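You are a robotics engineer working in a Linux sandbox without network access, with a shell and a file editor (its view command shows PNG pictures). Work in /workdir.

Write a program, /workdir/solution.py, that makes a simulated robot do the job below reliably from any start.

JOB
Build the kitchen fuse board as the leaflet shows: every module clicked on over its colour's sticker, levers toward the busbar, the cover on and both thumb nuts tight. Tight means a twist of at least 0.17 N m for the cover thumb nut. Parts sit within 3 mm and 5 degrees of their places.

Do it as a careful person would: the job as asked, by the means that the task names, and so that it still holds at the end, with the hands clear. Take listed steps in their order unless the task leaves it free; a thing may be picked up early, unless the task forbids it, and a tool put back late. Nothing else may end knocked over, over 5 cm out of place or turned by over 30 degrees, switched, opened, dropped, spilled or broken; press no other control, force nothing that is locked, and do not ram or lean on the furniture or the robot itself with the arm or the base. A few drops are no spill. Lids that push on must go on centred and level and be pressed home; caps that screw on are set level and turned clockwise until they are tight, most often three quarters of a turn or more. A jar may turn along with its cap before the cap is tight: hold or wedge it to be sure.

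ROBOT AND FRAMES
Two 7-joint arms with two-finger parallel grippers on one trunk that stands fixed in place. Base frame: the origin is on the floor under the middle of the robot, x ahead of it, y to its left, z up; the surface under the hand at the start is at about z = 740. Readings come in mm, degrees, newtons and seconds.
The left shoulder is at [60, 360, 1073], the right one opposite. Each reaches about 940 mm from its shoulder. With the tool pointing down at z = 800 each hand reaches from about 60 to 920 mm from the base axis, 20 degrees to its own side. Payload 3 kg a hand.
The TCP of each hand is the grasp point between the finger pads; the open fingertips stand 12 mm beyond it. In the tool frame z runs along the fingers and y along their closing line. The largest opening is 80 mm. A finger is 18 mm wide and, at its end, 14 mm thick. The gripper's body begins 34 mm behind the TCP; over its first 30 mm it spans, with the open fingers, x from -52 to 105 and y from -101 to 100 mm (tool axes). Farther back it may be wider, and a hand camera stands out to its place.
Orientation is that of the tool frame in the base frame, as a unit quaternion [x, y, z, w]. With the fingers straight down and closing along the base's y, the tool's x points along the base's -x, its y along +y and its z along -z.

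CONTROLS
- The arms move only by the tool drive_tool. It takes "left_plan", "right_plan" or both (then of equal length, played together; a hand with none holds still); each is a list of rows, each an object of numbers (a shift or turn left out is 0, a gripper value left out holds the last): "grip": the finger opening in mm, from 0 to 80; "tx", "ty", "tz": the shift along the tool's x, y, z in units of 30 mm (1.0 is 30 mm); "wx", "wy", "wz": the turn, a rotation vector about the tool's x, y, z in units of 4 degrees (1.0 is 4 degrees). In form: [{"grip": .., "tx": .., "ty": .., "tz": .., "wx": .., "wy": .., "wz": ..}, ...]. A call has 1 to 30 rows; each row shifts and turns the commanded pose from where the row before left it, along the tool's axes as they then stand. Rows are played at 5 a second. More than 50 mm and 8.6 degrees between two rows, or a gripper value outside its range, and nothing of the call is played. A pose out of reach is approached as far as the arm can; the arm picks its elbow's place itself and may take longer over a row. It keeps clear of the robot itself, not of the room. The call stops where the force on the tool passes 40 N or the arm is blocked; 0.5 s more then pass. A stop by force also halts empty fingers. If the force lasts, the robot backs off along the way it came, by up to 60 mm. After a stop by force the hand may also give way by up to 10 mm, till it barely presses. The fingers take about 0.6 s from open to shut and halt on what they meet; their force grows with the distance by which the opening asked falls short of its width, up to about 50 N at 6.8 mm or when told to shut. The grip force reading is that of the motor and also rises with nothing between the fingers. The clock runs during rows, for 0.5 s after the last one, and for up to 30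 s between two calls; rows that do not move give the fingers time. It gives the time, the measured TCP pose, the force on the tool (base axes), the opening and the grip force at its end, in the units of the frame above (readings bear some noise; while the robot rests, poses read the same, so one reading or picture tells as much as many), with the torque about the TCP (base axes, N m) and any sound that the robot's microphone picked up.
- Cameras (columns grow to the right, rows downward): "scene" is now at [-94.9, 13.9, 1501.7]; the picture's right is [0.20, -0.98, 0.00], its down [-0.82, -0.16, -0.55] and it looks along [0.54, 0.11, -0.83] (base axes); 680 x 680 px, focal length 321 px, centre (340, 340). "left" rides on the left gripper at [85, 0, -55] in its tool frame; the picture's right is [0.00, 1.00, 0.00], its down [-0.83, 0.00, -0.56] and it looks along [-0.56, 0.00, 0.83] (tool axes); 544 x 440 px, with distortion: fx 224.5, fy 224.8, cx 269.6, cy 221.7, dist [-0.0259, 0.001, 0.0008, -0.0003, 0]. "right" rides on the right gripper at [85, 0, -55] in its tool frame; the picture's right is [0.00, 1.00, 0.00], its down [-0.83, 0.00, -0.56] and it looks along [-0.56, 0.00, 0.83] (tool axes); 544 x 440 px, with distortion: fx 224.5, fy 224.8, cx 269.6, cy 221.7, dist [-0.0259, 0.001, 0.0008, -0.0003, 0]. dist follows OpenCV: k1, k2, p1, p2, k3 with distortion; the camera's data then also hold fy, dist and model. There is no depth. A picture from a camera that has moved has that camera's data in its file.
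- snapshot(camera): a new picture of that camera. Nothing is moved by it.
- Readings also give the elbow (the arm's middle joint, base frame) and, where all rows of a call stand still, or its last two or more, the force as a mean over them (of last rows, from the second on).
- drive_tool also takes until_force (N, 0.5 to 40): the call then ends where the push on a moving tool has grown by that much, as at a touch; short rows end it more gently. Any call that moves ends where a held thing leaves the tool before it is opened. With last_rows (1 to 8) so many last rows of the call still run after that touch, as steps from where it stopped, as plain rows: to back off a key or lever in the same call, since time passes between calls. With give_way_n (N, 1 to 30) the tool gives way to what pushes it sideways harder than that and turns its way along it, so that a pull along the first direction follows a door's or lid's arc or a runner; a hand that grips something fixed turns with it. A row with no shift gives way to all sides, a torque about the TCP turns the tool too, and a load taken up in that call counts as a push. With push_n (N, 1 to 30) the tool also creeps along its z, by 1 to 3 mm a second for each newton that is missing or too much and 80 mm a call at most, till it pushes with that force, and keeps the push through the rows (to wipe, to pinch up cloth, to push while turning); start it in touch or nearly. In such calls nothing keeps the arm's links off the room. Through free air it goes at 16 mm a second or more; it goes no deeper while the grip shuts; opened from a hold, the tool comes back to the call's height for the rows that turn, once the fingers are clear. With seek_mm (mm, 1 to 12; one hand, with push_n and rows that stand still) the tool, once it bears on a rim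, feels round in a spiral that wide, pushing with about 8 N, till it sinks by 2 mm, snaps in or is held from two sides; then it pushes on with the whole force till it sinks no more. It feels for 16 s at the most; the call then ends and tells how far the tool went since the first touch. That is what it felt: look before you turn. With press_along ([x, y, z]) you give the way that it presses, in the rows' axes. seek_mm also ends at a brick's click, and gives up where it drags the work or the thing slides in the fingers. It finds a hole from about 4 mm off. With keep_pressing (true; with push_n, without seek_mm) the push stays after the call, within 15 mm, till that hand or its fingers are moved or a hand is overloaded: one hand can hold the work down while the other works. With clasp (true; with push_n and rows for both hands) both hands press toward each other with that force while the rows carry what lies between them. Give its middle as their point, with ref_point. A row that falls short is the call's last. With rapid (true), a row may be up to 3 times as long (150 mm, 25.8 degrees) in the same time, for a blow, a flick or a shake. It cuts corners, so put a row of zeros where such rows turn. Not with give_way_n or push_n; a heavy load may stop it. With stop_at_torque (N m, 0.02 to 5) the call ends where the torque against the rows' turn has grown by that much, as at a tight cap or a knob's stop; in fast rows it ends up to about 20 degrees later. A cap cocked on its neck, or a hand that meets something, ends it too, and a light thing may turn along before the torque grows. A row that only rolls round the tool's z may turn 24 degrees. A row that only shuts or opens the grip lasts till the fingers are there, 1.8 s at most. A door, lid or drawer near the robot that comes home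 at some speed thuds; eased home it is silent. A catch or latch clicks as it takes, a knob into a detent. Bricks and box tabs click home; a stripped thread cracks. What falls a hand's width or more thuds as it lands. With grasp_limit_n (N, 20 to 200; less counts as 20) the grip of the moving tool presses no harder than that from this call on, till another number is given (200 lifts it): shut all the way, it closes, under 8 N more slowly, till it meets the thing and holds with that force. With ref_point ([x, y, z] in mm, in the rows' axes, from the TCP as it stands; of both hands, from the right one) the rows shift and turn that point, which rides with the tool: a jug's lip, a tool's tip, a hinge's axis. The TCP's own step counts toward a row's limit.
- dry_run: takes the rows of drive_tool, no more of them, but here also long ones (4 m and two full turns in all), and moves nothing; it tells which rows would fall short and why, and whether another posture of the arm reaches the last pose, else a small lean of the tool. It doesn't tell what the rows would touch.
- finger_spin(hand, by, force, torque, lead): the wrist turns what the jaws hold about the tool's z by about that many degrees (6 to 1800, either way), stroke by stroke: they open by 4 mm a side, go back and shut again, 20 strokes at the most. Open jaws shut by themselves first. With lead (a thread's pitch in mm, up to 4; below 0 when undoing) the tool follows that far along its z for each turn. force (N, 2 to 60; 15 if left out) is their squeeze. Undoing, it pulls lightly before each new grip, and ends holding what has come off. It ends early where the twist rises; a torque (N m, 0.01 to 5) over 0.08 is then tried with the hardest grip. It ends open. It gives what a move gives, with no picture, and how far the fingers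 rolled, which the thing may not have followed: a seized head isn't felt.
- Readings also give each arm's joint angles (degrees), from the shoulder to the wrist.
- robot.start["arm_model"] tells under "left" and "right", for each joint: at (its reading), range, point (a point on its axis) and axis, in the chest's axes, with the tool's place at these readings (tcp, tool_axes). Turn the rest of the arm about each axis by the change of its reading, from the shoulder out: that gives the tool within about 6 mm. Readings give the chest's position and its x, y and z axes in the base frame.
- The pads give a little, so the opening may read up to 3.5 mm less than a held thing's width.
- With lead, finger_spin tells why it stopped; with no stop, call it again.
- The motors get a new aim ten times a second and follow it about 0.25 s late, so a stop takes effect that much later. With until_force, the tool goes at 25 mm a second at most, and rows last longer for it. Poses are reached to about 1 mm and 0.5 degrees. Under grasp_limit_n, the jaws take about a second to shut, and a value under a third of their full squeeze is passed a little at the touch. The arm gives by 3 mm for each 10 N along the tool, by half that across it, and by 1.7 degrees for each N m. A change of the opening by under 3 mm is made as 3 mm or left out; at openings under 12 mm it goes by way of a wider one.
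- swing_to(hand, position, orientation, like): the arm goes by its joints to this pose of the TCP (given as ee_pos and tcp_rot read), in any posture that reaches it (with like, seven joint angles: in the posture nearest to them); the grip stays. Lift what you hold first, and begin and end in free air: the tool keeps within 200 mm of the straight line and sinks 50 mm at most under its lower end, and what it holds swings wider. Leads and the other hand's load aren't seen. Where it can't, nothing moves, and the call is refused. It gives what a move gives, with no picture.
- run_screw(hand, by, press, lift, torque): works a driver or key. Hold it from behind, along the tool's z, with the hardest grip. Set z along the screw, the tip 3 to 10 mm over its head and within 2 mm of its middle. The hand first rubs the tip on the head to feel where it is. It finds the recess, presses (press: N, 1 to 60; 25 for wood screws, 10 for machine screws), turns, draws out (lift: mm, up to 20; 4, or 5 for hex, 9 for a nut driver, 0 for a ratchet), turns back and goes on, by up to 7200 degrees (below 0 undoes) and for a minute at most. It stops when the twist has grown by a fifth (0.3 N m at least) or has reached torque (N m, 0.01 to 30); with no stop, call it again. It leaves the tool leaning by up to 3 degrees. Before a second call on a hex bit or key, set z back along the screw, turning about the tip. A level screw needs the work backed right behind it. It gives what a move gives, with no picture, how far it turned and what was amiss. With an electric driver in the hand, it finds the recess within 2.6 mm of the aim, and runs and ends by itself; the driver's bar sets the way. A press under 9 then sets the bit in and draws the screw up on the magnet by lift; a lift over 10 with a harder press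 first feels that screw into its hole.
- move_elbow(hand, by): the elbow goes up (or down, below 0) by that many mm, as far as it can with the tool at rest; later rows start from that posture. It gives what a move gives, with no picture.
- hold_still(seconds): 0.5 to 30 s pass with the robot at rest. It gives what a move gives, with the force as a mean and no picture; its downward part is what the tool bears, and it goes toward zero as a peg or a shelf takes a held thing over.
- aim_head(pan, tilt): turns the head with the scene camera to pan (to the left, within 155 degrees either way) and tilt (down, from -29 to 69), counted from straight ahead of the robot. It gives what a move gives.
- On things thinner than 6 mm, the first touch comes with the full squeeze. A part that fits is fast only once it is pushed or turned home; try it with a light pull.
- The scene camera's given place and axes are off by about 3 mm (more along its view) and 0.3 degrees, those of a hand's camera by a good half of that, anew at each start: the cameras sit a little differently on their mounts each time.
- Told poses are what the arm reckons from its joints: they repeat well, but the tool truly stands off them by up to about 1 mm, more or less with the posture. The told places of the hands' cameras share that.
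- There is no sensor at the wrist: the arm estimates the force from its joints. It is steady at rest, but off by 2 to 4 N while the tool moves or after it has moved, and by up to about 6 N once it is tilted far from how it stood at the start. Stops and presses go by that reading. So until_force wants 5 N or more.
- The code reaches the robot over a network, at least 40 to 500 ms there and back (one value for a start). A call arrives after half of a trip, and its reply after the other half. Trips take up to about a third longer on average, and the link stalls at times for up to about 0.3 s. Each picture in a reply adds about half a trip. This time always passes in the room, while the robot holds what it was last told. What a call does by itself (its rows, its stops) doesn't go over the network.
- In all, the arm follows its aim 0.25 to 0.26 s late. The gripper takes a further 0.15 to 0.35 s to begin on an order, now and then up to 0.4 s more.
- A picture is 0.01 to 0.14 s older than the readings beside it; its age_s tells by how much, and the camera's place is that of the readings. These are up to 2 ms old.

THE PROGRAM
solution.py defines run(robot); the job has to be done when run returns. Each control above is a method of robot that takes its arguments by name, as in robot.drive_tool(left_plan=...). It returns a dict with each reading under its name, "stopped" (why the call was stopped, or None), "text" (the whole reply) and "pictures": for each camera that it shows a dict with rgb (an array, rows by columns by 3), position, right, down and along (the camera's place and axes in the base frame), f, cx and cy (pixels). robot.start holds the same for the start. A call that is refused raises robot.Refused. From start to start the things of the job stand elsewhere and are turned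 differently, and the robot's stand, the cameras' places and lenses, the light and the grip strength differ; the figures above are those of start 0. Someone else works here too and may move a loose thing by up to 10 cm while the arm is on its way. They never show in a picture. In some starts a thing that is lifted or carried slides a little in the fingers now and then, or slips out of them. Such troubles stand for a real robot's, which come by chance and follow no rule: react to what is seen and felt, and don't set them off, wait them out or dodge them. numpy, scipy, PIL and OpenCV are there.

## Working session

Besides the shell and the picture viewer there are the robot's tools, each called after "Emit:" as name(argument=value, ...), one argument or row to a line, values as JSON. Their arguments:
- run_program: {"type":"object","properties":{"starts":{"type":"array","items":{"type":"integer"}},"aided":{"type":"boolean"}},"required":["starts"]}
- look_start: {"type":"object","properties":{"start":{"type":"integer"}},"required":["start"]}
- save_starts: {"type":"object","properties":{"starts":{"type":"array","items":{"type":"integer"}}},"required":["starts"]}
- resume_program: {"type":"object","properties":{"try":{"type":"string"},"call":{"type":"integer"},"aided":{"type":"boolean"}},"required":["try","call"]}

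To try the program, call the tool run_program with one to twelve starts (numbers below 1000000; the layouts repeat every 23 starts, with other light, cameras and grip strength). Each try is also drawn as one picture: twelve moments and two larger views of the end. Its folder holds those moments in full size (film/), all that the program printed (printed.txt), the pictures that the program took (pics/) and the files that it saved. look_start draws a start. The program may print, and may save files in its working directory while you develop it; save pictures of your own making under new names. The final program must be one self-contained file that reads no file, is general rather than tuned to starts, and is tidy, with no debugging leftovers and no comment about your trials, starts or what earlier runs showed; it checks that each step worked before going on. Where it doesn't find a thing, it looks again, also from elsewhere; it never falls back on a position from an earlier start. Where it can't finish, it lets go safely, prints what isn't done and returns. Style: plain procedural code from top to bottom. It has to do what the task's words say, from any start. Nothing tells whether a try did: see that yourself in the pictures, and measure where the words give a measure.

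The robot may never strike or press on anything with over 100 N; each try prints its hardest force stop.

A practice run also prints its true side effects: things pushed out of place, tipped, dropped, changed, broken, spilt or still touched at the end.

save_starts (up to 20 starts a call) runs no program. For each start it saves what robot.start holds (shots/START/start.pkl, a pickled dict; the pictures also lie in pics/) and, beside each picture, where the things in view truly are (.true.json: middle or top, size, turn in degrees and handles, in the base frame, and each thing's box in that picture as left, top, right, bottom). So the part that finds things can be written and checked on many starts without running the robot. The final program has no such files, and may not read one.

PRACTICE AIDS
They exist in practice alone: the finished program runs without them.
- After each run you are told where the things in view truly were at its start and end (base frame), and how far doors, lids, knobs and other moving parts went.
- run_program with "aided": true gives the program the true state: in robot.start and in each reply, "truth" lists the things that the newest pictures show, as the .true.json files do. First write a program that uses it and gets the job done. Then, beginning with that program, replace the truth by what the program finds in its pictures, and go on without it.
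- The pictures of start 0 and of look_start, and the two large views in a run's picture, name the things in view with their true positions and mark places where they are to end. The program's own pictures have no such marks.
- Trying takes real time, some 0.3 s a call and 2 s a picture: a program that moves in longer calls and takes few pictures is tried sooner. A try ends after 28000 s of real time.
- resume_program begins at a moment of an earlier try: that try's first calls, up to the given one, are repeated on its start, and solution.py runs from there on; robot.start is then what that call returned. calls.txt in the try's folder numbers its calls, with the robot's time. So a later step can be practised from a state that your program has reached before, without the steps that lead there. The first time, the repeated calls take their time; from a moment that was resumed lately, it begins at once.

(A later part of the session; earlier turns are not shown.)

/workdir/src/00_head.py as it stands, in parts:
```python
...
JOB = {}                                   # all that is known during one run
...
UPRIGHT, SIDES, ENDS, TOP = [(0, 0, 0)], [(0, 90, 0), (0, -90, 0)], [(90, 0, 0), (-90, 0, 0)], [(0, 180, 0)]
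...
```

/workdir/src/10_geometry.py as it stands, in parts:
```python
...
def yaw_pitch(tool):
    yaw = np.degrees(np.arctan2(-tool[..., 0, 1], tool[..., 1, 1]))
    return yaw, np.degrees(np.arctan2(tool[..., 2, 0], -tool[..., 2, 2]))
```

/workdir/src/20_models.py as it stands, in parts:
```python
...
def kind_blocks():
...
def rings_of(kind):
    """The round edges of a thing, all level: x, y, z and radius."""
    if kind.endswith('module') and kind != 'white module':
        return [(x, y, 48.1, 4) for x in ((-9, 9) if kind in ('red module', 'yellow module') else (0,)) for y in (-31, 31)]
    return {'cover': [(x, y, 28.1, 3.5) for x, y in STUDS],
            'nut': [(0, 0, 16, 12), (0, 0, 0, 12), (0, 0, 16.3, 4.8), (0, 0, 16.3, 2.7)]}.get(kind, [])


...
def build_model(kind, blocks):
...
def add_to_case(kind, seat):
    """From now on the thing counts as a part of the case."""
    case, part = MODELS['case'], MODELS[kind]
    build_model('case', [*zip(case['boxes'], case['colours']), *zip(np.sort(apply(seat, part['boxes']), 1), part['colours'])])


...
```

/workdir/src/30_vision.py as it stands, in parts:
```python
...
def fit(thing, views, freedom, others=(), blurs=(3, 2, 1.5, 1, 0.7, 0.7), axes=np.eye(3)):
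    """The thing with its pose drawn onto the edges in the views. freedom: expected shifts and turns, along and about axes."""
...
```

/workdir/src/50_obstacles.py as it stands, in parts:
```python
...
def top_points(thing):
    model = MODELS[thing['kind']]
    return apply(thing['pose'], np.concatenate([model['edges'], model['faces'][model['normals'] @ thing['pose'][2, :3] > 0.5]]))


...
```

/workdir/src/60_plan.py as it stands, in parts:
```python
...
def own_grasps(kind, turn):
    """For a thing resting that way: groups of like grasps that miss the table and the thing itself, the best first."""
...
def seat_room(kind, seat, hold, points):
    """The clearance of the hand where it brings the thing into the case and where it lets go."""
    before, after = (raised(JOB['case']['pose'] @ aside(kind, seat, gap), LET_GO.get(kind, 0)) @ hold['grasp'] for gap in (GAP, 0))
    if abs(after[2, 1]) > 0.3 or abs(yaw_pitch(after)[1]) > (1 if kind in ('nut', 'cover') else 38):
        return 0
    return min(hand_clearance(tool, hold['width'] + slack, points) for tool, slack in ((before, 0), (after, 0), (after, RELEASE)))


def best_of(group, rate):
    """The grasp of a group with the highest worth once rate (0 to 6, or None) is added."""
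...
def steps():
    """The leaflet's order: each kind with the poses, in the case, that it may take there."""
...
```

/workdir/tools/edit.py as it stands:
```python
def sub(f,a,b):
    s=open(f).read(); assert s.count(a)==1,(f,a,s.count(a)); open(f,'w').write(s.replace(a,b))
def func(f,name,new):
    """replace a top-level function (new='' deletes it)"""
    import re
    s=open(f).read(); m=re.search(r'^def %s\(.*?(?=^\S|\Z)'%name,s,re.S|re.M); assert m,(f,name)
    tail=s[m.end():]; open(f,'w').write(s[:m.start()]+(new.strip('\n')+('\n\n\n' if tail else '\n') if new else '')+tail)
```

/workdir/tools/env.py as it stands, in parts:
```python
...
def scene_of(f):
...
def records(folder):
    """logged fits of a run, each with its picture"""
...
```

```bash
cd /workdir; export OMP_NUM_THREADS=1; cp -r src src_bak2; python - <<'E'
exec(open('tools/edit.py').read())
sub('src/20_models.py',"'nut': [(0, 0, 16, 12), (0, 0, 0, 12), (0, 0, 16.3, 4.8), (0, 0, 16.3, 2.7)]}","'nut': [(0, 0, 16, 12.4), (0, 0, 4, 12.4), (0, 0, 16.3, 4.5), (0, 0, 16.3, 3)]}")
E
cat > /tmp/t5.py <<'E'
exec(open('/workdir/tools/env.py').read())
RS=[]
for f in sorted(glob.glob('runs/026_start*')):
    RS+=[dict(r,run=f) for r in records(f) if r['kind']=='nut' and r['tag'] in ('load','seen')][:8]
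for z0,r0,r1,r2,zt in ((4,12.4,4.5,3,16.3),(4,12.7,4.5,3,16.3),(4,13,4.5,3,16.3),(4.5,12.7,4.5,3,16.3),(4,12.7,4.2,3,16.3),(4,12.7,4.5,3.2,16.3),(4,12.7,4.5,3,16.0),(4,12.7,4.5,3,16.6)):
    rings_of=lambda kind:[(0,0,16,r0),(0,0,z0,r0),(0,0,zt,r1),(0,0,zt,r2)]
    build_model('nut',kind_blocks()['nut']); out={'load':[],'seen':[]}; sh=[]
    for r in RS:
        v=r['view']; ax=v['tool'][:3,:3]
        f=fit({'kind':'nut','pose':r['start']},[v],np.array([1.5,.4,1.5,.3,.3,.3]) if r['tag']=='load' else np.array([2,2,.5,.1,.1,4]),[],axes=ax if r['tag']=='load' else np.eye(3))
        out[r['tag']].append(f['sharpness'])
        if r['tag']=='load': sh.append((np.linalg.inv(v['tool'])@f['pose'])[:3,3])
    print(z0,r0,r1,r2,zt,{k:round(float(np.mean(x)),3) for k,x in out.items()},np.median(sh,0))
# seat rooms
scene_of('runs/017_start40'); build_model('case',kind_blocks()['case'])
for kind,seats in steps():
    pts=top_points(JOB['case']); out=[]
    for g in own_grasps(kind,UPRIGHT[0]):
        if g[0]['site']==0 and kind not in ('nut',):
            p=round(yaw_pitch(g[0]['grasp'])[1]); y=round(yaw_pitch(g[0]['grasp'])[0])
            if abs(y)<90 and abs(p)<38:
                h=best_of(g,lambda h:(lambda r:r and dict(h,room=r,worth=h['worth']+1.2*min(r,2.5)))(seat_room(kind,seats[0],h,pts)))
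                out.append('p%d:%s'%(p,h and '%.1f(%.0f,%.0f)'%(h['room'],h['grasp'][0,3],h['grasp'][2,3])))
    if 'module' not in kind or kind in ('red module','white module'): print(kind,' '.join(out))
    add_to_case(kind,seats[0])
E
python /tmp/t5.py
```

```text
4 12.4 4.5 3 16.3 {'load': 0.721, 'seen': 0.644} [-0.43  0.04 15.06]
4 12.7 4.5 3 16.3 {'load': 0.739, 'seen': 0.625} [-1.57  0.04 15.7 ]
4 13 4.5 3 16.3 {'load': 0.736, 'seen': 0.558} [-2.64  0.04 16.38]
4.5 12.7 4.5 3 16.3 {'load': 0.735, 'seen': 0.64} [-0.89  0.04 15.37]
4 12.7 4.2 3 16.3 {'load': 0.739, 'seen': 0.602} [-1.2   0.04 15.45]
4 12.7 4.5 3.2 16.3 {'load': 0.711, 'seen': 0.618} [-1.7   0.03 15.78]
4 12.7 4.5 3 16.0 {'load': 0.712, 'seen': 0.604} [-1.54  0.03 15.62]
4 12.7 4.5 3 16.6 {'load': 0.684, 'seen': 0.608} [-1.27  0.05 15.58]
grommet 
grommet 
grommet 
busbar p0:4.0(-1,26) p7:2.5(-1,26) p-7:2.5(-1,26) p15:4.0(-1,28) p-15:4.0(-1,28) p27:2.5(-1,28) p-27:2.5(-3,28) p37:2.5(-1,30) p-37:None
neutral bar p0:4.0(0,24) p7:2.5(0,24) p-7:2.5(0,24) p15:2.5(0,24) p-15:2.5(-2,24) p27:2.5(0,26) p-27:0.6(0,28) p37:1.5(-2,24) p-37:None
earth bar p0:None p7:None p-7:None p15:None p-15:None p27:None p-27:None p37:0.6(0,26) p-37:None
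red module p0:7.0(0,64) p7:7.0(0,64) p-7:7.0(0,64) p15:12.0(0,64) p-15:7.0(0,64) p27:12.0(0,64) p-27:7.0(0,64) p37:12.0(0,64) p-37:4.0(0,64)
white module p0:4.0(4,64) p7:2.5(4,64) p-7:2.5(4,64) p15:2.5(6,64) p-15:2.5(4,64) p27:2.5(8,64) p-27:1.5(-2,74) p37:1.5(8,64) p-37:None
end stop p0:0.6(-6,42) p7:None p-7:0.6(-6,40) p15:None p-15:1.5(-8,34) p27:None p-27:1.5(-10,34) p37:None p-37:0.6(-10,34)
end stop p0:0.6(4,36) p7:0.6(6,34) p-7:0.6(6,40) p15:1.5(8,34) p-15:None p27:0.6(8,30) p-27:None p37:0.6(10,34) p-37:None
cover p0:0.6(0,36) p7:None p-7:None p15:None p-15:None p27:None p-27:None p37:None
nut 
nut 
```

```bash
cd /workdir && wc -l src/* && cat build.sh && cat src/00_head.py src/10_geometry.py src/20_models.py
```

```text
   66 src/00_head.py
   39 src/10_geometry.py
  173 src/20_models.py
  163 src/30_vision.py
  302 src/35_search.py
  192 src/40_arm.py
  122 src/50_obstacles.py
  274 src/60_plan.py
  136 src/70_survey.py
  104 src/80_handle.py
  216 src/85_insert.py
   63 src/90_run.py
 1850 total
#!/bin/bash
# ./build.sh [exp files]   dev build;  RES=runs/x/stateNNNN.pkl ./build.sh ... embeds a state;  ./build.sh final
cd /workdir
if [ "$1" = final ]; then cat src/*.py | python tools/strip.py > solution.py
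else cat src/*.py exp/dev.py > solution.py; for f in "$@"; do cat exp/$f.py >> solution.py; done
  if [ -n "$RES" ]; then python -c "import base64,zlib;print('RESUME =',base64.b64encode(zlib.compress(open('$RES','rb').read())))" >> solution.py; fi
fi
python -m py_compile solution.py; python -m pyflakes solution.py 2>/dev/null
"""Builds the kitchen fuse board in the leaflet's order."""
import re
from functools import lru_cache

import cv2
import numpy as np
from scipy.spatial.transform import Rotation

JOB = {}                                   # all that is known during one run
MODELS = {}
GRASPS = {}
SIDE = {'left': 1, 'right': -1}
SHOULDER = (60.0, 360.0, 1073.0)
STRETCH = 712                              # the farthest that a wrist gets from its shoulder
EASY_LOW = np.array([-150, -90, -150, 30, -150, -25, -209.0])
EASY_HIGH = np.array([150, 95, 150, 168, 150, 170, 119.0])
CAMERA_AT, CAMERA_LEAN = (85.2, 0.0, -55.4), -34.2
COLOURS = ('table', 'white', 'grey', 'dark', 'red', 'yellow', 'orange', 'pink', 'purple', 'blue', 'green')

# Places in the case: x along the rail from the red end, y from the busbar toward the notches.
RAIL = (('red', -81, 2), ('yellow', -45, 2), ('dark', -18, 1), ('purple', 0, 1), ('blue', 18, 1), ('orange', 36, 1),
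        ('pink', 54, 1), ('green', 72, 1), ('white', 90, 1))
SOCKETS = {'earth bar': (-45.0, 57.8), 'neutral bar': (45.0, 57.8)}
BUSBAR = (10.0, -53.0)
GROMMET = 22.8                             # its height
STUDS = ((-104.0, 56.0), (104.0, -56.0))

BODY_ROW = 380                             # below this row of its picture the hand hides the view
FINGER_EDGES = (((9.05, 1.5, 9.53), (9.05, 13.2, 9.53)), ((9.05, 9.15, 8), (9.05, 9.15, -4.1)),
                ((9.05, 14.21, 8), (9.05, 14.21, -4.1)), ((7.5, 8.02, -5.63), (-5, 8.02, -5.63)),
                ((-8.07, 1.5, -5.63), (-8.07, 6.1, -5.63)), ((9.05, 3, -5.63), (9.05, 8.1, -5.63)),
                ((9.05, 17.02, -8), (10, 24, -20)))

# Log colour ratios (red over green, blue over green) of the paints, against white.
HUES = {'red': (1.1, -0.05), 'yellow': (0.22, -1.1), 'orange': (0.7, -0.55), 'pink': (0.62, 0.3), 'purple': (0.55, 1.0),
        'blue': (-0.5, 0.8), 'green': (-0.8, -0.62)}
WARMTH = (0.72, -0.69)                     # the way in which sunlight shifts them
CELL, LAYER, LAYERS = 2.5, 4.0, 22         # the grid in which things are searched
UPRIGHT, SIDES, ENDS, TOP = [(0, 0, 0)], [(0, 90, 0), (0, -90, 0)], [(90, 0, 0), (-90, 0, 0)], [(0, 180, 0)]
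LEANS = (0.2, 0.37, 0.53, 0.68, 0.84)      # how far over a thing may have fallen before a neighbour caught it
TWO_WAY = ('grommet', 'end stop', 'white module', 'earth bar', 'neutral bar')   # the same when turned end for end
SEARCH_ORDER = (('case', 'cover'),
                ('busbar', 'earth bar', 'neutral bar', *(colour + ' module' for colour in HUES)),
                ('dark module', 'white module', 'end stop'), ('nut', 'grommet'))
LEAST_MERIT, SURE_MERIT = 0.07, 0.11
AREA = (120, -600), (1080, 600)            # the part of the room that is searched
FARTHEST = 950                             # no hand gets at a thing that is farther ahead
TALLEST = 300                              # nothing on the table is taken to be higher
LEAFLET_SLOPE = 1.8                        # the leaflet leans back, which the views from above cannot tell
MARGINS = (12, 7, 4, 2.5, 1.5, 0.6)        # the steps in which clearance is measured
UPRIGHT_PITCHES = (0, 7, -7, 15, -15, 27, -27, 37, -37, 48, -45, 58)
LYING_PITCHES = (0, 8, -8, 16, -16, 25, -25, -30, -35, 38, 50, 55)
LET_GO = {'grommet': 8, 'cover': 19}       # how far above its seat the fingers may have to leave a thing
RELEASE = 4                                # by how much they open there

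# Where the left hand stands for each survey picture (x, y, yaw, pitch); the right hand stands 400 mm to its right.
SURVEY = ((330, 300, 0, 20), (330, 100, 0, 20), (500, 100, 0, 34), (500, 300, 0, 34), (620, 300, 180, 34), (620, 100, 180, 34),
          (800, 100, 180, 34), (800, 300, 180, 34))
SURVEY_HEIGHT = 1050
PARK = (380, 460, 1330)
# How far above its seat a thing begins to enter it.
ENTRY = {'grommet': 23, 'busbar': 11, 'earth bar': 8, 'neutral bar': 8, 'cover': 20, 'nut': 14}
HOVER = 85                                 # from this height over its seat a thing is lined up
GAP = 1.2                                  # by so much more it keeps off its neighbour on the rail until it snaps on
PRESS = 45                                 # N
TIGHT = 0.17                               # N m

# ---------------------------------------------------------------- poses (4 x 4, mm and degrees)

def frame(at=(0, 0, 0), turn=(0, 0, 0)):
    """Pose from a place and a rotation vector."""
    pose = np.eye(4)
    pose[:3, :3] = Rotation.from_rotvec(turn, degrees=True).as_matrix()
    pose[:3, 3] = at
    return pose


def flat(x, y, z, yaw=0.0):
    return frame((x, y, z), (0, 0, yaw))


def raised(pose, dz):
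    return frame((0, 0, dz)) @ pose


def apply(pose, points):
    return np.asarray(points, float) @ np.swapaxes(pose[..., :3, :3], -1, -2) + pose[..., None, :3, 3]


def rotation_vector(pose):
    return Rotation.from_matrix(pose[..., :3, :3]).as_rotvec(degrees=True)


def wrap(angle):
    return (angle + 180.0) % 360.0 - 180.0


def hand_pose(at, yaw, pitch=0.0):
    """Tool pointing down, closing line level. A positive pitch lifts the camera's side."""
    return flat(*at, yaw) @ frame(turn=(0, 180 + pitch, 0))


def yaw_pitch(tool):
    yaw = np.degrees(np.arctan2(-tool[..., 0, 1], tool[..., 1, 1]))
    return yaw, np.degrees(np.arctan2(tool[..., 2, 0], -tool[..., 2, 2]))

# ---------------------------------------------------------------- what the things look like
# Each thing is a set of coloured blocks in its own frame: z up from its foot, as it stands in the board.

def block(x, y, z, colour='white'):
    """A span is (from, to), or a half width about zero."""
    spans = [sorted(span) if isinstance(span, tuple) else (-span, span) for span in (x, y, z)]
    return np.array(spans, float).T, COLOURS.index(colour)


def about(middle, half):
    return middle - half, middle + half


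def case_blocks():
    blocks = [block(125, 80, (0, 3)), block(125, (-80, -77), (0, 30)), block(125, (77, 80), (0, 10)),
              block(112.3, 17.5, (3, 11.3), 'grey')]
    blocks += [block(about(x, 1.5), 80, (0, 30)) for x in (-123.5, 123.5)]
    blocks += [block(span, (77, 80), (0, 30)) for span in ((-125, -64), (-40, -12), (12, 40), (64, 125))]
    blocks += [block(about(x, units * 9 - 1.5), (-4.9, 17.35), (11, 11.6), colour) for colour, x, units in RAIL]
    blocks += [block(about(x, 6.9), (-13.4, -8.45), (11, 11.6), 'dark') for x in range(-100, 101, 25)]
    for side in (1, -1):
        for x, y in SOCKETS.values():
            blocks += [block(about(x, 27.4), about(y + side * 8.7, 1), (3, 9.4), 'dark'),
                       block(about(x + side * 29, 1.3), about(y, 7.6), (3, 9.4), 'dark')]
        blocks += [block(about(BUSBAR[0] + side * 50, 5.7), about(BUSBAR[1] + y, 1), (3, 14), 'dark') for y in (-5.25, 5.25)]
        blocks.append(block(about(BUSBAR[0] + side * 72, 1.25), about(BUSBAR[1], 4.7), (3, 11.9), 'dark'))
    for x, y in STUDS:
        blocks += [block(about(x, 4.5), about(y, 4.5), (3, 55), 'yellow'), block(about(x, 2.7), about(y, 2.7), (55, 72), 'grey')]
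    return blocks


def module_blocks(colour, units):
    half = units * 9 - 0.5
    blocks = [block(half, 40, (6, 48)), block(half, (18, 40), (0, 6)), block(half, (-40, -18), (0, 6)),
              block(half, 22.5, (48, 66))]
    if colour != 'white':
        blocks += [block(half - 2, (-12.8, -5), (66, 73.7), colour), block(half - 0.6, (15.1, 21.2), (66, 66.3), colour),
                   block(half - 1.6, (-5, 2.8), (66, 66.3), 'dark')]
    return blocks


def bar_blocks(colour):
    return [block(6.9, 27, (0, 22), colour), block(4, 24, (22, 31), 'yellow'),
            *(block(2, about(y, 2), (31, 32.8), 'grey') for y in range(-20, 21, 8))]


def kind_blocks():
    kinds = {colour + ' module': module_blocks(colour, units) for colour, _, units in RAIL}
    kinds['case'] = case_blocks()
    kinds['cover'] = [block(125, (23, 80), (0, 28)), block(125, (-80, -23), (0, 28)), block((99.6, 125), 23, (0, 28)),
                      block((-125, -99.6), 23, (0, 28)), block(62, (38, 66), (28, 28.3), 'yellow')]
    kinds['grommet'] = [block(5.8, 11.5, (3, GROMMET), 'dark'), *(block(about(x, 1.8), 14.7, (0, GROMMET), 'dark') for x in (4, -4))]
    kinds['busbar'] = [block(69.9, 3.65, (0, 27), 'yellow')]
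    kinds['busbar'] += [block(about(x, 2.4), (3.65, 12.25), (22.8, 24), 'orange') for x in range(-64, 63, 18)]
    kinds['earth bar'], kinds['neutral bar'] = bar_blocks('green'), bar_blocks('blue')
    kinds['end stop'] = [block(4.5, 24, (6, 38), 'grey')] + [block(4.5, span, (0, 6), 'grey') for span in ((18, 24), (-24, -18))]
    kinds['nut'] = [block(x, y, (0, 16), 'dark') for x, y in ((11, 4.6), (8.4, 8.4), (4.6, 11))]
    kinds['nut'] += [block(x, y, (16, 16.3), 'yellow') for x, y in ((3, (2.8, 4.6)), (3, (-4.6, -2.8)), ((2.8, 4.6), 3), ((-4.6, -2.8), 3))]
    return kinds


def holder(points, boxes):
    """For each point the last box that holds it, or -1."""
    inside = ((points[:, None] > boxes[:, 0]) & (points[:, None] < boxes[:, 1])).all(2)
    return np.where(inside.any(1), len(boxes) - 1 - inside[:, ::-1].argmax(1), -1)


def spread(low, high, spacing):
    count = max(1, int(round((high - low) / spacing)))
    return low + (np.arange(count) + 0.5) / count * (high - low)


def edge_samples(boxes, colours, spacing):
    """Points on the edges that show, and the edges' directions."""
    points, axes = [], []
    for box in boxes:
        for axis in np.flatnonzero(box[1] - box[0] > 1.9):
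            spans = [spread(box[0, k] + 0.5, box[1, k] - 0.5, spacing) if k == axis else box[:, k] for k in range(3)]
            points.append(np.stack(np.meshgrid(*spans), -1).reshape(-1, 3))
            axes += [axis] * len(points[-1])
    points, axes, unit = np.concatenate(points), np.array(axes), np.eye(3)
    around = np.stack([holder(points + 0.1 * (a * unit[axes - 1] + b * unit[axes - 2]), boxes)
                       for a in (1, -1) for b in (1, -1)], 1)
    shows = (around >= 0).sum(1) % 2 == 1
    shows |= (around < 0).any(1) & (np.diff(np.sort(np.append(colours, -1)[around], 1)) > 0).all(1, where=[False, True, True])
    return points[shows], unit[axes[shows]]


def face_samples(boxes, colours, spacing):
    """Points on the outer faces, with their normals and colours."""
    points, normals, paints = [], [], []
    for box, colour in zip(boxes, colours):
        for axis in range(3):
            for end in (0, 1):
                spans = [box[end:end + 1, k] if k == axis else spread(box[0, k], box[1, k], spacing) for k in range(3)]
                grid = np.stack(np.meshgrid(*spans), -1).reshape(-1, 3)
                normal = np.eye(3)[axis] * (2 * end - 1)
                grid = grid[holder(grid + 0.1 * normal, boxes) < 0]
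                if np.delete(box[1] - box[0], axis).min() > 1:
                    points += list(grid)
                    normals += [normal] * len(grid)
                    paints += [colour] * len(grid)
    return np.array(points), np.array(normals), np.array(paints)


def rings_of(kind):
    """The round edges of a thing, all level: x, y, z and radius."""
    if kind.endswith('module') and kind != 'white module':
        return [(x, y, 48.1, 4) for x in ((-9, 9) if kind in ('red module', 'yellow module') else (0,)) for y in (-31, 31)]
    return {'cover': [(x, y, 28.1, 3.5) for x, y in STUDS],
            'nut': [(0, 0, 16, 12.4), (0, 0, 4, 12.4), (0, 0, 16.3, 4.5), (0, 0, 16.3, 3)]}.get(kind, [])


def ring_samples(x, y, z, radius):
    turn = np.linspace(0, 2 * np.pi, int(3 * radius) + 6, endpoint=False)
    return np.c_[x + radius * np.cos(turn), y + radius * np.sin(turn), z + 0 * turn], np.c_[-np.sin(turn), np.cos(turn), 0 * turn]


def build_model(kind, blocks):
    boxes, colours = np.array([box for box, _ in blocks]), np.array([colour for _, colour in blocks])
    size = np.ptp(boxes.reshape(-1, 3), axis=0).max()
    spacing = 5.0 if size > 200 else 3.0 if size > 60 else 2.0
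    straight = [] if kind == 'nut' else [edge_samples(boxes, colours, 0.8 * spacing)]
    edges, directions = (np.concatenate(part) for part in zip(*straight, *(ring_samples(*ring) for ring in rings_of(kind))))
    faces, normals, paints = face_samples(boxes, colours, spacing)
    MODELS[kind] = {'boxes': boxes, 'colours': colours, 'edges': edges, 'directions': directions, 'faces': faces, 'normals': normals,
                    'paints': paints, 'middle': (edges.min(0) + edges.max(0)) / 2, 'radius': np.linalg.norm(np.ptp(edges, axis=0)) / 2}


def add_to_case(kind, seat):
    """From now on the thing counts as a part of the case."""
    case, part = MODELS['case'], MODELS[kind]
    build_model('case', [*zip(case['boxes'], case['colours']), *zip(np.sort(apply(seat, part['boxes']), 1), part['colours'])])


@lru_cache(maxsize=200)
def finger_boxes(gap):
    steps = ((9.1, 14.3, (-6, 12)), (9.3, 18, (-10, -6)), (9.6, 21, (-15, -10)), (10, 24, (-20, -15)), (10.3, 25.5, (-25, -20)),
             (10.5, 26.5, (-36, -25)))
    return np.array([block(half, (side * gap / 2, side * (gap / 2 + thick)), z)[0] for side in (1, -1) for half, thick, z in steps])


@lru_cache
def body_boxes():
    """The gripper's body, its camera and the wrist in the tool frame."""
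    spans = ((19, 102, (-46, -34)), ((-52, 33), 102, (-75, -45)), (33, 102, (-100, -75)), ((72, 96), 17, (-84, -50)),
             ((30, 115), 17, (-92, -66)), (48, 48, (-150, -100)))
    return np.array([block(*span)[0] for span in spans])


def passage(points, directions, boxes):
    """Where the rays from the points enter and leave each box, in multiples of their length."""
    directions = np.where(abs(directions) < 1e-6, 1e-6, directions).astype(np.float32)
    enter, leave = np.float32(0), np.float32(np.inf)
    for k in range(3):
        low, high = ((boxes[:, end, k] - points[:, k, None]).astype(np.float32) / directions[..., k, None] for end in (0, 1))
        enter, leave = np.maximum(enter, np.minimum(low, high)), np.minimum(leave, np.maximum(low, high))
    return enter, leave


def crosses(points, directions, boxes, reach=1.0):
    """Whether the rays from the points meet any of the boxes within reach times their length."""
    enter, leave = passage(points, directions, boxes)
    return (enter < np.minimum(leave, reach)).any(1)


def grown(boxes, margin):
    return boxes + np.array([-margin, margin])[:, None]


def corners(boxes):
    return boxes[..., np.arange(8)[:, None] >> [0, 1, 2] & 1, [0, 1, 2]].reshape(-1, 3)
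```

```bash
cd /workdir && cat src/40_arm.py src/85_insert.py
```

```text
# ---------------------------------------------------------------- arm kinematics

def forward(hand, joints):
    """Tool poses, joint axes and joint places for an array of joint readings."""
    model = JOB['arms'][hand]
    pose = np.tile(JOB['chest'], (len(joints), 1, 1))
    axes, places = [], []
    for k in range(7):
        axis, point = np.array(model['axis'][k]), np.array(model['point'][k])
        axes.append(pose[:, :3, :3] @ axis)
        places.append(pose[:, :3, :3] @ point + pose[:, :3, 3])
        step = np.tile(np.eye(4), (len(joints), 1, 1))
        turn = np.outer(joints[:, k] - model['at'][k], axis / np.linalg.norm(axis))
        step[:, :3, :3] = Rotation.from_rotvec(turn, degrees=True).as_matrix()
        step[:, :3, 3] = point - step[:, :3, :3] @ point
        pose = pose @ step
    tool = np.eye(4)
    tool[:3, :3], tool[:3, 3] = np.array(model['tool_axes']).T, model['tcp']
    return pose @ tool, np.stack(axes, 1), np.stack(places, 1)


def bearing(hand, tool):
    offset = tool[..., :2, 3] - [SHOULDER[0], SIDE[hand] * SHOULDER[1]]
    return np.degrees(np.arctan2(offset[..., 1], offset[..., 0]))


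def stretch(hand, tool):
    """How far from its shoulder the wrist has to be for the tool to have that pose."""
    offset = np.multiply(SHOULDER, (1, SIDE[hand], 1)) - apply(tool, [(0, 0, -207)])[0]
    along = offset @ tool[:3, 2]
    return np.hypot(along, np.sqrt(offset @ offset - along ** 2) - 88)


def inverse(hand, tools):
    """Elbow-up joint angles for an array of tool poses, and how easy each is (degrees to spare, below 0: out of reach)."""
    low, high = np.array(JOB['arms'][hand]['range']).T
    low, high = np.maximum(low, EASY_LOW), np.minimum(high, EASY_HIGH)
    azimuth, yaw = bearing(hand, tools), yaw_pitch(tools)[0]
    joints = np.tile([0.0, 25, 0, 105, 0, 50, 0], (len(tools), 1))
    joints[:, 0] = -SIDE[hand] * azimuth
    middle = (low[6] + high[6]) / 2
    joints[:, 6] = middle + wrap(SIDE[hand] * (yaw - azimuth) - middle)
    for _ in range(25):
        pose, axes, places = forward(hand, joints)
        miss = np.c_[(tools[:, :3, 3] - pose[:, :3, 3]) / 300,
                     np.radians(rotation_vector(tools[:, :3, :3] @ np.swapaxes(pose[:, :3, :3], 1, 2)))]
        jacobian = np.concatenate([np.cross(axes, pose[:, None, :3, 3] - places) / 300, axes], 2)
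        jacobian[:, 2] = 0
        normal = np.swapaxes(jacobian, 1, 2) @ jacobian + 0.002 * np.eye(6)
        step = np.degrees(jacobian @ np.linalg.solve(normal, miss[..., None]))[..., 0]
        joints = np.clip(joints + step * np.minimum(1, 20 / (abs(step).max(1, keepdims=True) + 1e-9)), low, high)
    spare = np.minimum(joints - low, high - joints).min(1)
    return joints, np.where(np.linalg.norm(miss, axis=1) < 0.005, spare, -1.0)


# ---------------------------------------------------------------- moving

def call(control, **arguments):
    try:
        JOB['reply'] = getattr(JOB['robot'], control)(**arguments)
    except JOB['robot'].Refused as refusal:
        JOB['reply'] = dict(JOB['reply'], stopped='refused', text=str(refusal))
    JOB['sounds'] += ''.join(line for line in JOB['reply']['text'].splitlines() if line.startswith('heard'))
    log_call(control, arguments)  #dev


def tool_now(hand):
    pose = frame(JOB['reply'][hand + '_ee_pos'])
    pose[:3, :3] = Rotation.from_quat(JOB['reply'][hand + '_tcp_rot']).as_matrix()
    return pose


def joints_now(hand):
    return np.array(JOB['reply'][hand + '_joint angles'])


def opening(hand):
    return JOB['reply'][hand + '_opening']


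def force_now(hand):
    return np.array(JOB['reply'][hand + '_contact_force'])


def rows_through(poses):
    rows = []
    for here, there in zip(poses, poses[1:]):
        step = np.linalg.inv(here) @ there
        values = np.r_[step[:3, 3] / 30, rotation_vector(step) / 4]
        rows.append(dict(zip(('tx', 'ty', 'tz', 'wx', 'wy', 'wz'), map(float, values))))
    return rows


def line(start, end, step=45.0, roll=None):
    """Poses along a straight line; roll is the turn about the vertical, where it is not the shortest."""
    if roll is None:
        roll = wrap(yaw_pitch(end)[0] - yaw_pitch(start)[0])
    rest = rotation_vector(np.linalg.inv(flat(0, 0, 0, roll) @ start) @ end)
    shift = end[:3, 3] - start[:3, 3]
    count = int(max(1, np.ceil(np.linalg.norm(shift) / step), np.ceil(np.hypot(roll, np.linalg.norm(rest)) / 8.0)))
    poses = []
    for share in np.linspace(0, 1, count + 1):
        pose = flat(0, 0, 0, roll * share) @ start @ frame(turn=rest * share)
        pose[:3, 3] = start[:3, 3] + shift * share
        poses.append(pose)
    return poses


def drive(hand, poses, grip=None, **options):
    """Plays a path; True if it ran to its end."""
    rows = rows_through(poses)
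    if grip is not None:
        rows[0]['grip'] = float(grip)
    for first in range(0, len(rows), 30):
        call('drive_tool', **{hand + '_plan': rows[first:first + 30]}, **options)
        if JOB['reply']['stopped'] or 'out of reach' in JOB['reply']['text']:
            return False
    return True


def move(hand, goal, step=45.0, **options):
    return drive(hand, line(tool_now(hand), goal, step), **options)


def set_grip(hand, width, **options):
    call('drive_tool', **{hand + '_plan': [{'grip': float(width)}]}, **options)


def settle(hand, goal, within=0.7):
    """Aims at the goal again until the tool stands there."""
    for _ in range(4):
        if not move(hand, goal):
            return False
        if np.linalg.norm(tool_now(hand)[:3, 3] - goal[:3, 3]) < within:
            break
    return True


def lower(hand, goal, least, touch=6):
    """Lets the tool down to the least height over the goal, or until it bears; gives the height it got to."""
    rest, aim = force_now(hand)[2], tool_now(hand)[2, 3] - goal[2, 3]
    while aim > least and force_now(hand)[2] < rest + touch:
        step = max(4, 0.6 * (aim - least))
        aim = max(least, aim - step)
        if not move(hand, raised(goal, aim), step=min(5, step / 2), until_force=touch):
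            break
    return tool_now(hand)[2, 3] - goal[2, 3]


def press(hand, most):
    """Pushes straight down, giving way sideways, until something snaps in or the force is reached; then eases off."""
    start, shift, snaps = tool_now(hand)[:3, 3], np.zeros(3), JOB['sounds'].count('snap')
    inward = -flat(0, 0, 0, bearing(hand, tool_now(hand)))[:2, 0]
    for _ in range(20):
        push = force_now(hand)
        note('     push', push, 'z %.1f' % (tool_now(hand)[2, 3] - start[2]))  #dev
        if push[2] > most or JOB['sounds'].count('snap') > snaps:
            break
        depth = np.clip((most - push[2]) / 2.5, 0.8, 2.5)
        step = np.append(0.2 * depth * inward * (push[2] > 3) + np.clip(0.08 * push[:2], -1, 1), -depth)
        if not move(hand, frame(step) @ tool_now(hand)):
            return
        shift += step
    move(hand, frame(tool_now(hand)[:3, 3] - start - shift) @ tool_now(hand))


def swing(hand, goal, joints, straight):
    """Swings to the goal. Where the arm finds no way, it is led there in a straight line or along its joints' way."""
    quaternion = Rotation.from_matrix(goal[:3, :3]).as_quat()
    call('swing_to', hand=hand, position=goal[:3, 3].tolist(), orientation=quaternion.tolist(), like=joints.tolist())
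    if JOB['reply']['stopped'] != 'refused':
        return not JOB['reply']['stopped']
    count = int(abs(joints - joints_now(hand)) @ [0.4, 0.4, 0.4, 0.3, 0.15, 0.15, 0.15]) + 2
    by_joints = forward(hand, np.linspace(joints_now(hand), joints, count))[0]
    note('swing refused', joints_now(hand), joints, count, straight)  #dev
    return drive(hand, line_to(hand, goal) if straight else by_joints) and move(hand, goal)


def line_to(hand, goal):
    """Poses along a straight line to the goal, turning the way that keeps the wrist within its range."""
    start, joints = tool_now(hand), inverse(hand, goal[None])[0][0]
    expected = SIDE[hand] * (joints[6] - joints_now(hand)[6]) + bearing(hand, goal) - bearing(hand, start)
    return line(start, goal, roll=expected + wrap(yaw_pitch(goal)[0] - yaw_pitch(start)[0] - expected))


def move_both(goals):
    rows = {hand: rows_through(line_to(hand, goal)) for hand, goal in goals.items()}
    count = max(map(len, rows.values())) + 1
    rows = {hand: part + [{}] * (count - len(part)) for hand, part in rows.items()}
    for first in range(0, count, 30):
        call('drive_tool', **{hand + '_plan': part[first:first + 30] for hand, part in rows.items()})

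# ---------------------------------------------------------------- putting things into the case

def see_case(view, hiding):
    """Corrects the case's pose from the view, in which that thing hides a part of it; False if the case is not there."""
    case = JOB['case']
    around = [hiding, *nearby(centre_of(case), others_than(case, hiding), 200)]
    fitted = fit(case, [view], np.array([3, 3, 0.8, 0.15, 0.15, 2]), around, blurs=(4, 3, 2, 1.5, 1, 0.7, 0.7))
    log_fit('case', view, case, fitted, around, [])  #dev
    if fitted['sharpness'] < 0.27:
        return False
    case['pose'], JOB['case as seen'] = level(fitted), fitted['pose']
    return True


def sight(refine):
    """Looks at load and case together; False if one of them is gone."""
    if load_gone():
        return False
    view = look(JOB['hand'])
    see_load(view, refine)
    return see_case(view, held())


def tool_for(pose):
    """The tool's pose that brings the load to that pose in the case."""
    return JOB['case as seen'] @ pose @ JOB['load']['grasp']


def bring_over(seat):
    """Brings the load by sight to just above where it begins to enter its seat."""
    hand, kind = JOB['hand'], JOB['load']['kind']
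    wide, height = aside(kind, seat, 3), ENTRY.get(kind, 6) + 4
    JOB['case as seen'] = JOB['case']['pose']
    if not travel(hand, tool_for(raised(wide, HOVER))) or not sight(True) or not settle(hand, tool_for(raised(wide, HOVER - 3)), 1):
        return False
    if lower(hand, tool_for(wide), height, 9) > height + 2:
        note('blocked')  #dev
        move(hand, raised(tool_now(hand), 5))
    return sight(False) and settle(hand, tool_for(raised(wide, height)), 0.4)


def enter_rail(seat):
    """Lets the load down astride the rail, feeling for it if need be; True if it got there."""
    hand, kind = JOB['hand'], JOB['load']['kind']
    for shift in (0, 0.8, -0.8, 1.6, -1.6, 2.4, -2.4):
        goal = tool_for(aside(kind, frame((0, shift, 0)) @ seat, 3))
        if shift:
            settle(hand, raised(goal, 9), 0.4)
        height = lower(hand, goal, 1.5)
        rep('lowered %.1f' % shift, goal)  #dev
        if height < 3.5:
            return True
    return False


def click_on(seat):
    """Slides the load along the rail to its place and presses; True once it snaps on."""
    hand, along = JOB['hand'], JOB['case']['pose'][:3, 0]
    away = -1 if seat[0, 3] < RAIL[0][1] else 1
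    for place in (aside(JOB['load']['kind'], seat, GAP), *(frame((away * gap, 0, 0)) @ seat for gap in (0, 1.6, -1))):
        shift = along @ (tool_for(place) - tool_now(hand))[:3, 3]
        if 'snap' in JOB['sounds'] or load_gone() or not move(hand, frame(along * shift) @ tool_now(hand), step=1):
            break
        press(hand, PRESS)
        rep('pressed', tool_for(seat))  #dev
    return 'snap' in JOB['sounds']


def enter_socket(seat):
    """Lets the load down into its seat, feeling for it if need be; True if it went in."""
    hand, kind = JOB['hand'], JOB['load']['kind']
    goal, lowest = tool_for(seat), LET_GO.get(kind, 0)
    inside = (lowest + ENTRY[kind]) / 2 + 3 * (kind in ('nut', 'cover'))
    height = lower(hand, goal, lowest)
    rep('lowered', goal)  #dev
    if height > inside and kind != 'cover':
        down = (-tool_now(hand)[2, :3]).tolist()
        call('drive_tool', **{hand + '_plan': [{}] * 3}, push_n=9, seek_mm=3, press_along=down)
        height = tool_now(hand)[2, 3] - goal[2, 3]
        rep('sought', goal)  #dev
    return height <= inside


def poke(hand, point, most):
    """Presses on that point of the case with the shut fingertips; gives the height over it at which they bear."""
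    tool = tool_now(hand)
    tip = apply(tool, [(-np.clip(100 * tool[2, 0], -9, 9), 0, 12)])[0]
    goal = frame(apply(JOB['case as seen'], [point])[0] - tip) @ tool
    set_grip(hand, 0)
    settle(hand, raised(goal, 25))
    height = lower(hand, goal, -4)
    if height > -3:
        press(hand, most)
    rep('poked from %.1f' % height, goal)  #dev
    height = tool_now(hand)[2, 3] - goal[2, 3]
    move(hand, raised(goal, 40))
    return height


def press_neighbours(seat):
    """Presses on the modules next to the seat until each that was heard to come off has snapped on again."""
    done = [x for colour, x, _ in RAIL if x <= seat[0, 3] or all(kind != colour + ' module' for kind, _ in JOB['to do'])]
    for x in sorted(done, key=lambda x: abs(x - seat[0, 3] + 1))[:3]:
        if JOB['sounds'].count('snap') <= JOB['sounds'].count('pop'):
            poke(JOB['hand'], (x, 12, 72), PRESS)
    return JOB['sounds'].count('snap') > JOB['sounds'].count('pop')


def seen_in_place(thing, seat):
    """Looks at a thing that has been put in, twice if in doubt, and notes where it is; True unless it is seen to be amiss."""
    hand, case = JOB['hand'], JOB['case']
    for _ in range(2):
        view = look(hand)
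        see_case(view, dict(thing, pose=case['pose'] @ seat))
        place = JOB['case as seen'] @ seat
        fits = [fit(dict(thing, pose=raised(place, height)), [view], np.full(6, 2.0), [case])
                for height in ((0, 8, 16) if thing['kind'] == 'cover' else (0,))]
        fitted = max(fits, key=lambda fitted: fitted['sharpness'])
        miss, thing['pose'] = np.linalg.inv(place) @ fitted['pose'], fitted['pose']
        log_fit('after', view, dict(thing, pose=place), fitted, [case], [fitted['sharpness'] for fitted in fits])  #dev
        note('   seated', miss[:3, 3], rotation_vector(miss))  #dev
        near = (abs(miss[:3, 3]) < (3, 3, 5 if thing['kind'] == 'nut' else 3.5)).all() and np.linalg.norm(rotation_vector(miss)) < 5
        if fitted['samples'] < 20 or near and fitted['sharpness'] > 0.18:
            return True
        move(hand, raised(tool_now(hand), 25))
    return False


def roll(hand, by, step, **options):
    """Turns the tool clockwise about its own axis."""
    count = int(abs(by) / step) + 1
    call('drive_tool', **{hand + '_plan': [{'wz': float(by / count / 4)}] * count}, **options)


def free_stroke(hand, centre):
    """The yaws at which the longest stroke at that place begins and ends."""
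    points = around(obstacles(standing()), centre, 60)
    middle = bearing(hand, frame(centre)) + SIDE[hand] * (EASY_LOW[6] + EASY_HIGH[6]) / 2
    yaws = middle + np.arange(120, -121, -10)
    tools = np.array([hand_pose(centre, yaw) for yaw in yaws])
    free = (reach(hand, tools, points) > 0) & [clearance(tool, body_boxes(), points) >= 7 for tool in tools]
    runs = np.split(np.arange(len(yaws)), np.flatnonzero(np.diff(free)) + 1)
    longest = max(runs, key=lambda run: free[run].sum())
    return yaws[longest[0]], yaws[longest[-1]]


def wind_back(hand, goal):
    set_grip(hand, 32)
    roll(hand, -wrap(np.diff([yaw_pitch(pose)[0] for pose in line_to(hand, goal)])).sum(), 20)
    move(hand, goal)


def screw_on(seat):
    """Turns the nut down, stroke by stroke; True once it has twice been felt to be tight."""
    hand = JOB['hand']
    centre = np.append(tool_now(hand)[:2, 3], tool_for(seat)[2, 3] + 3)
    first, last = free_stroke(hand, centre)
    note('stroke', first, last)  #dev
    for _ in range(int(1950 / max(first - last, 30))):
        wind_back(hand, hand_pose(centre, first))
        set_grip(hand, 0)
        roll(hand, first - last, 15, push_n=5, stop_at_torque=0.45)
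    twists = []
    for _ in range(int(1500 / max(first - last, 30)) + 2):
        wind_back(hand, hand_pose(centre, first))
        call('finger_spin', hand=hand, by=float(max(first - last, 30)), force=15, lead=1.0)
        note('spun', tool_now(hand)[:3, 3] - centre, yaw_pitch(tool_now(hand)))  #dev
        twists += [float(twist) for twist in re.findall(r'([\d.]+) N m', str(JOB['reply']['stopped']))]
        if sum(twist > 1.3 * TIGHT for twist in twists) >= 2:
            return True
    return False


def put_in(seat):
    """Lets the load into its seat and makes it fast; True if that was felt or heard."""
    kind = JOB['load']['kind']
    if on_rail(kind):
        return enter_rail(seat) and click_on(seat)
    if not enter_socket(seat):
        return False
    if kind == 'nut':
        return screw_on(seat)
    if kind not in LET_GO:
        press(JOB['hand'], 25 if kind == 'busbar' else PRESS)
        rep('pressed', tool_for(seat))  #dev
    return 'snap' in JOB['sounds'] or not kind.endswith(' bar')


def insert(thing, seat):
    """Puts the load into its seat, lets go and checks it; gives the outcome as carry_out does."""
    hand, kind, JOB['sounds'] = JOB['hand'], thing['kind'], ''
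    for _ in range(3):
        if load_gone() or not bring_over(seat):
            return 'failed'
        if put_in(seat):
            break
        note('FAILED')  #dev
        move(hand, raised(tool_now(hand), HOVER))
    else:
        return 'failed'
    let_go(JOB['load']['width'] + RELEASE * (2 if kind == 'nut' else 1))
    move(hand, raised(tool_now(hand), 45))
    if kind == 'grommet':
        height = poke(hand, apply(seat, [(0, 0, GROMMET)])[0], 30)
        set_grip(hand, 40)
        if height > 1.7:  # only its grooved end lets it all the way down
            thing['pose'] = JOB['case']['pose'] @ raised(seat, GROMMET + height) @ frame(turn=TOP[0])
            return 'moved'
    if on_rail(kind) and not press_neighbours(seat):
        return 'stuck'
    if not seen_in_place(thing, seat):
        return 'moved' if kind in ('grommet', 'busbar', 'cover') else 'stuck'
    JOB['things'] = others_than(thing)
    add_to_case(kind, seat)
    return 'seated'
```

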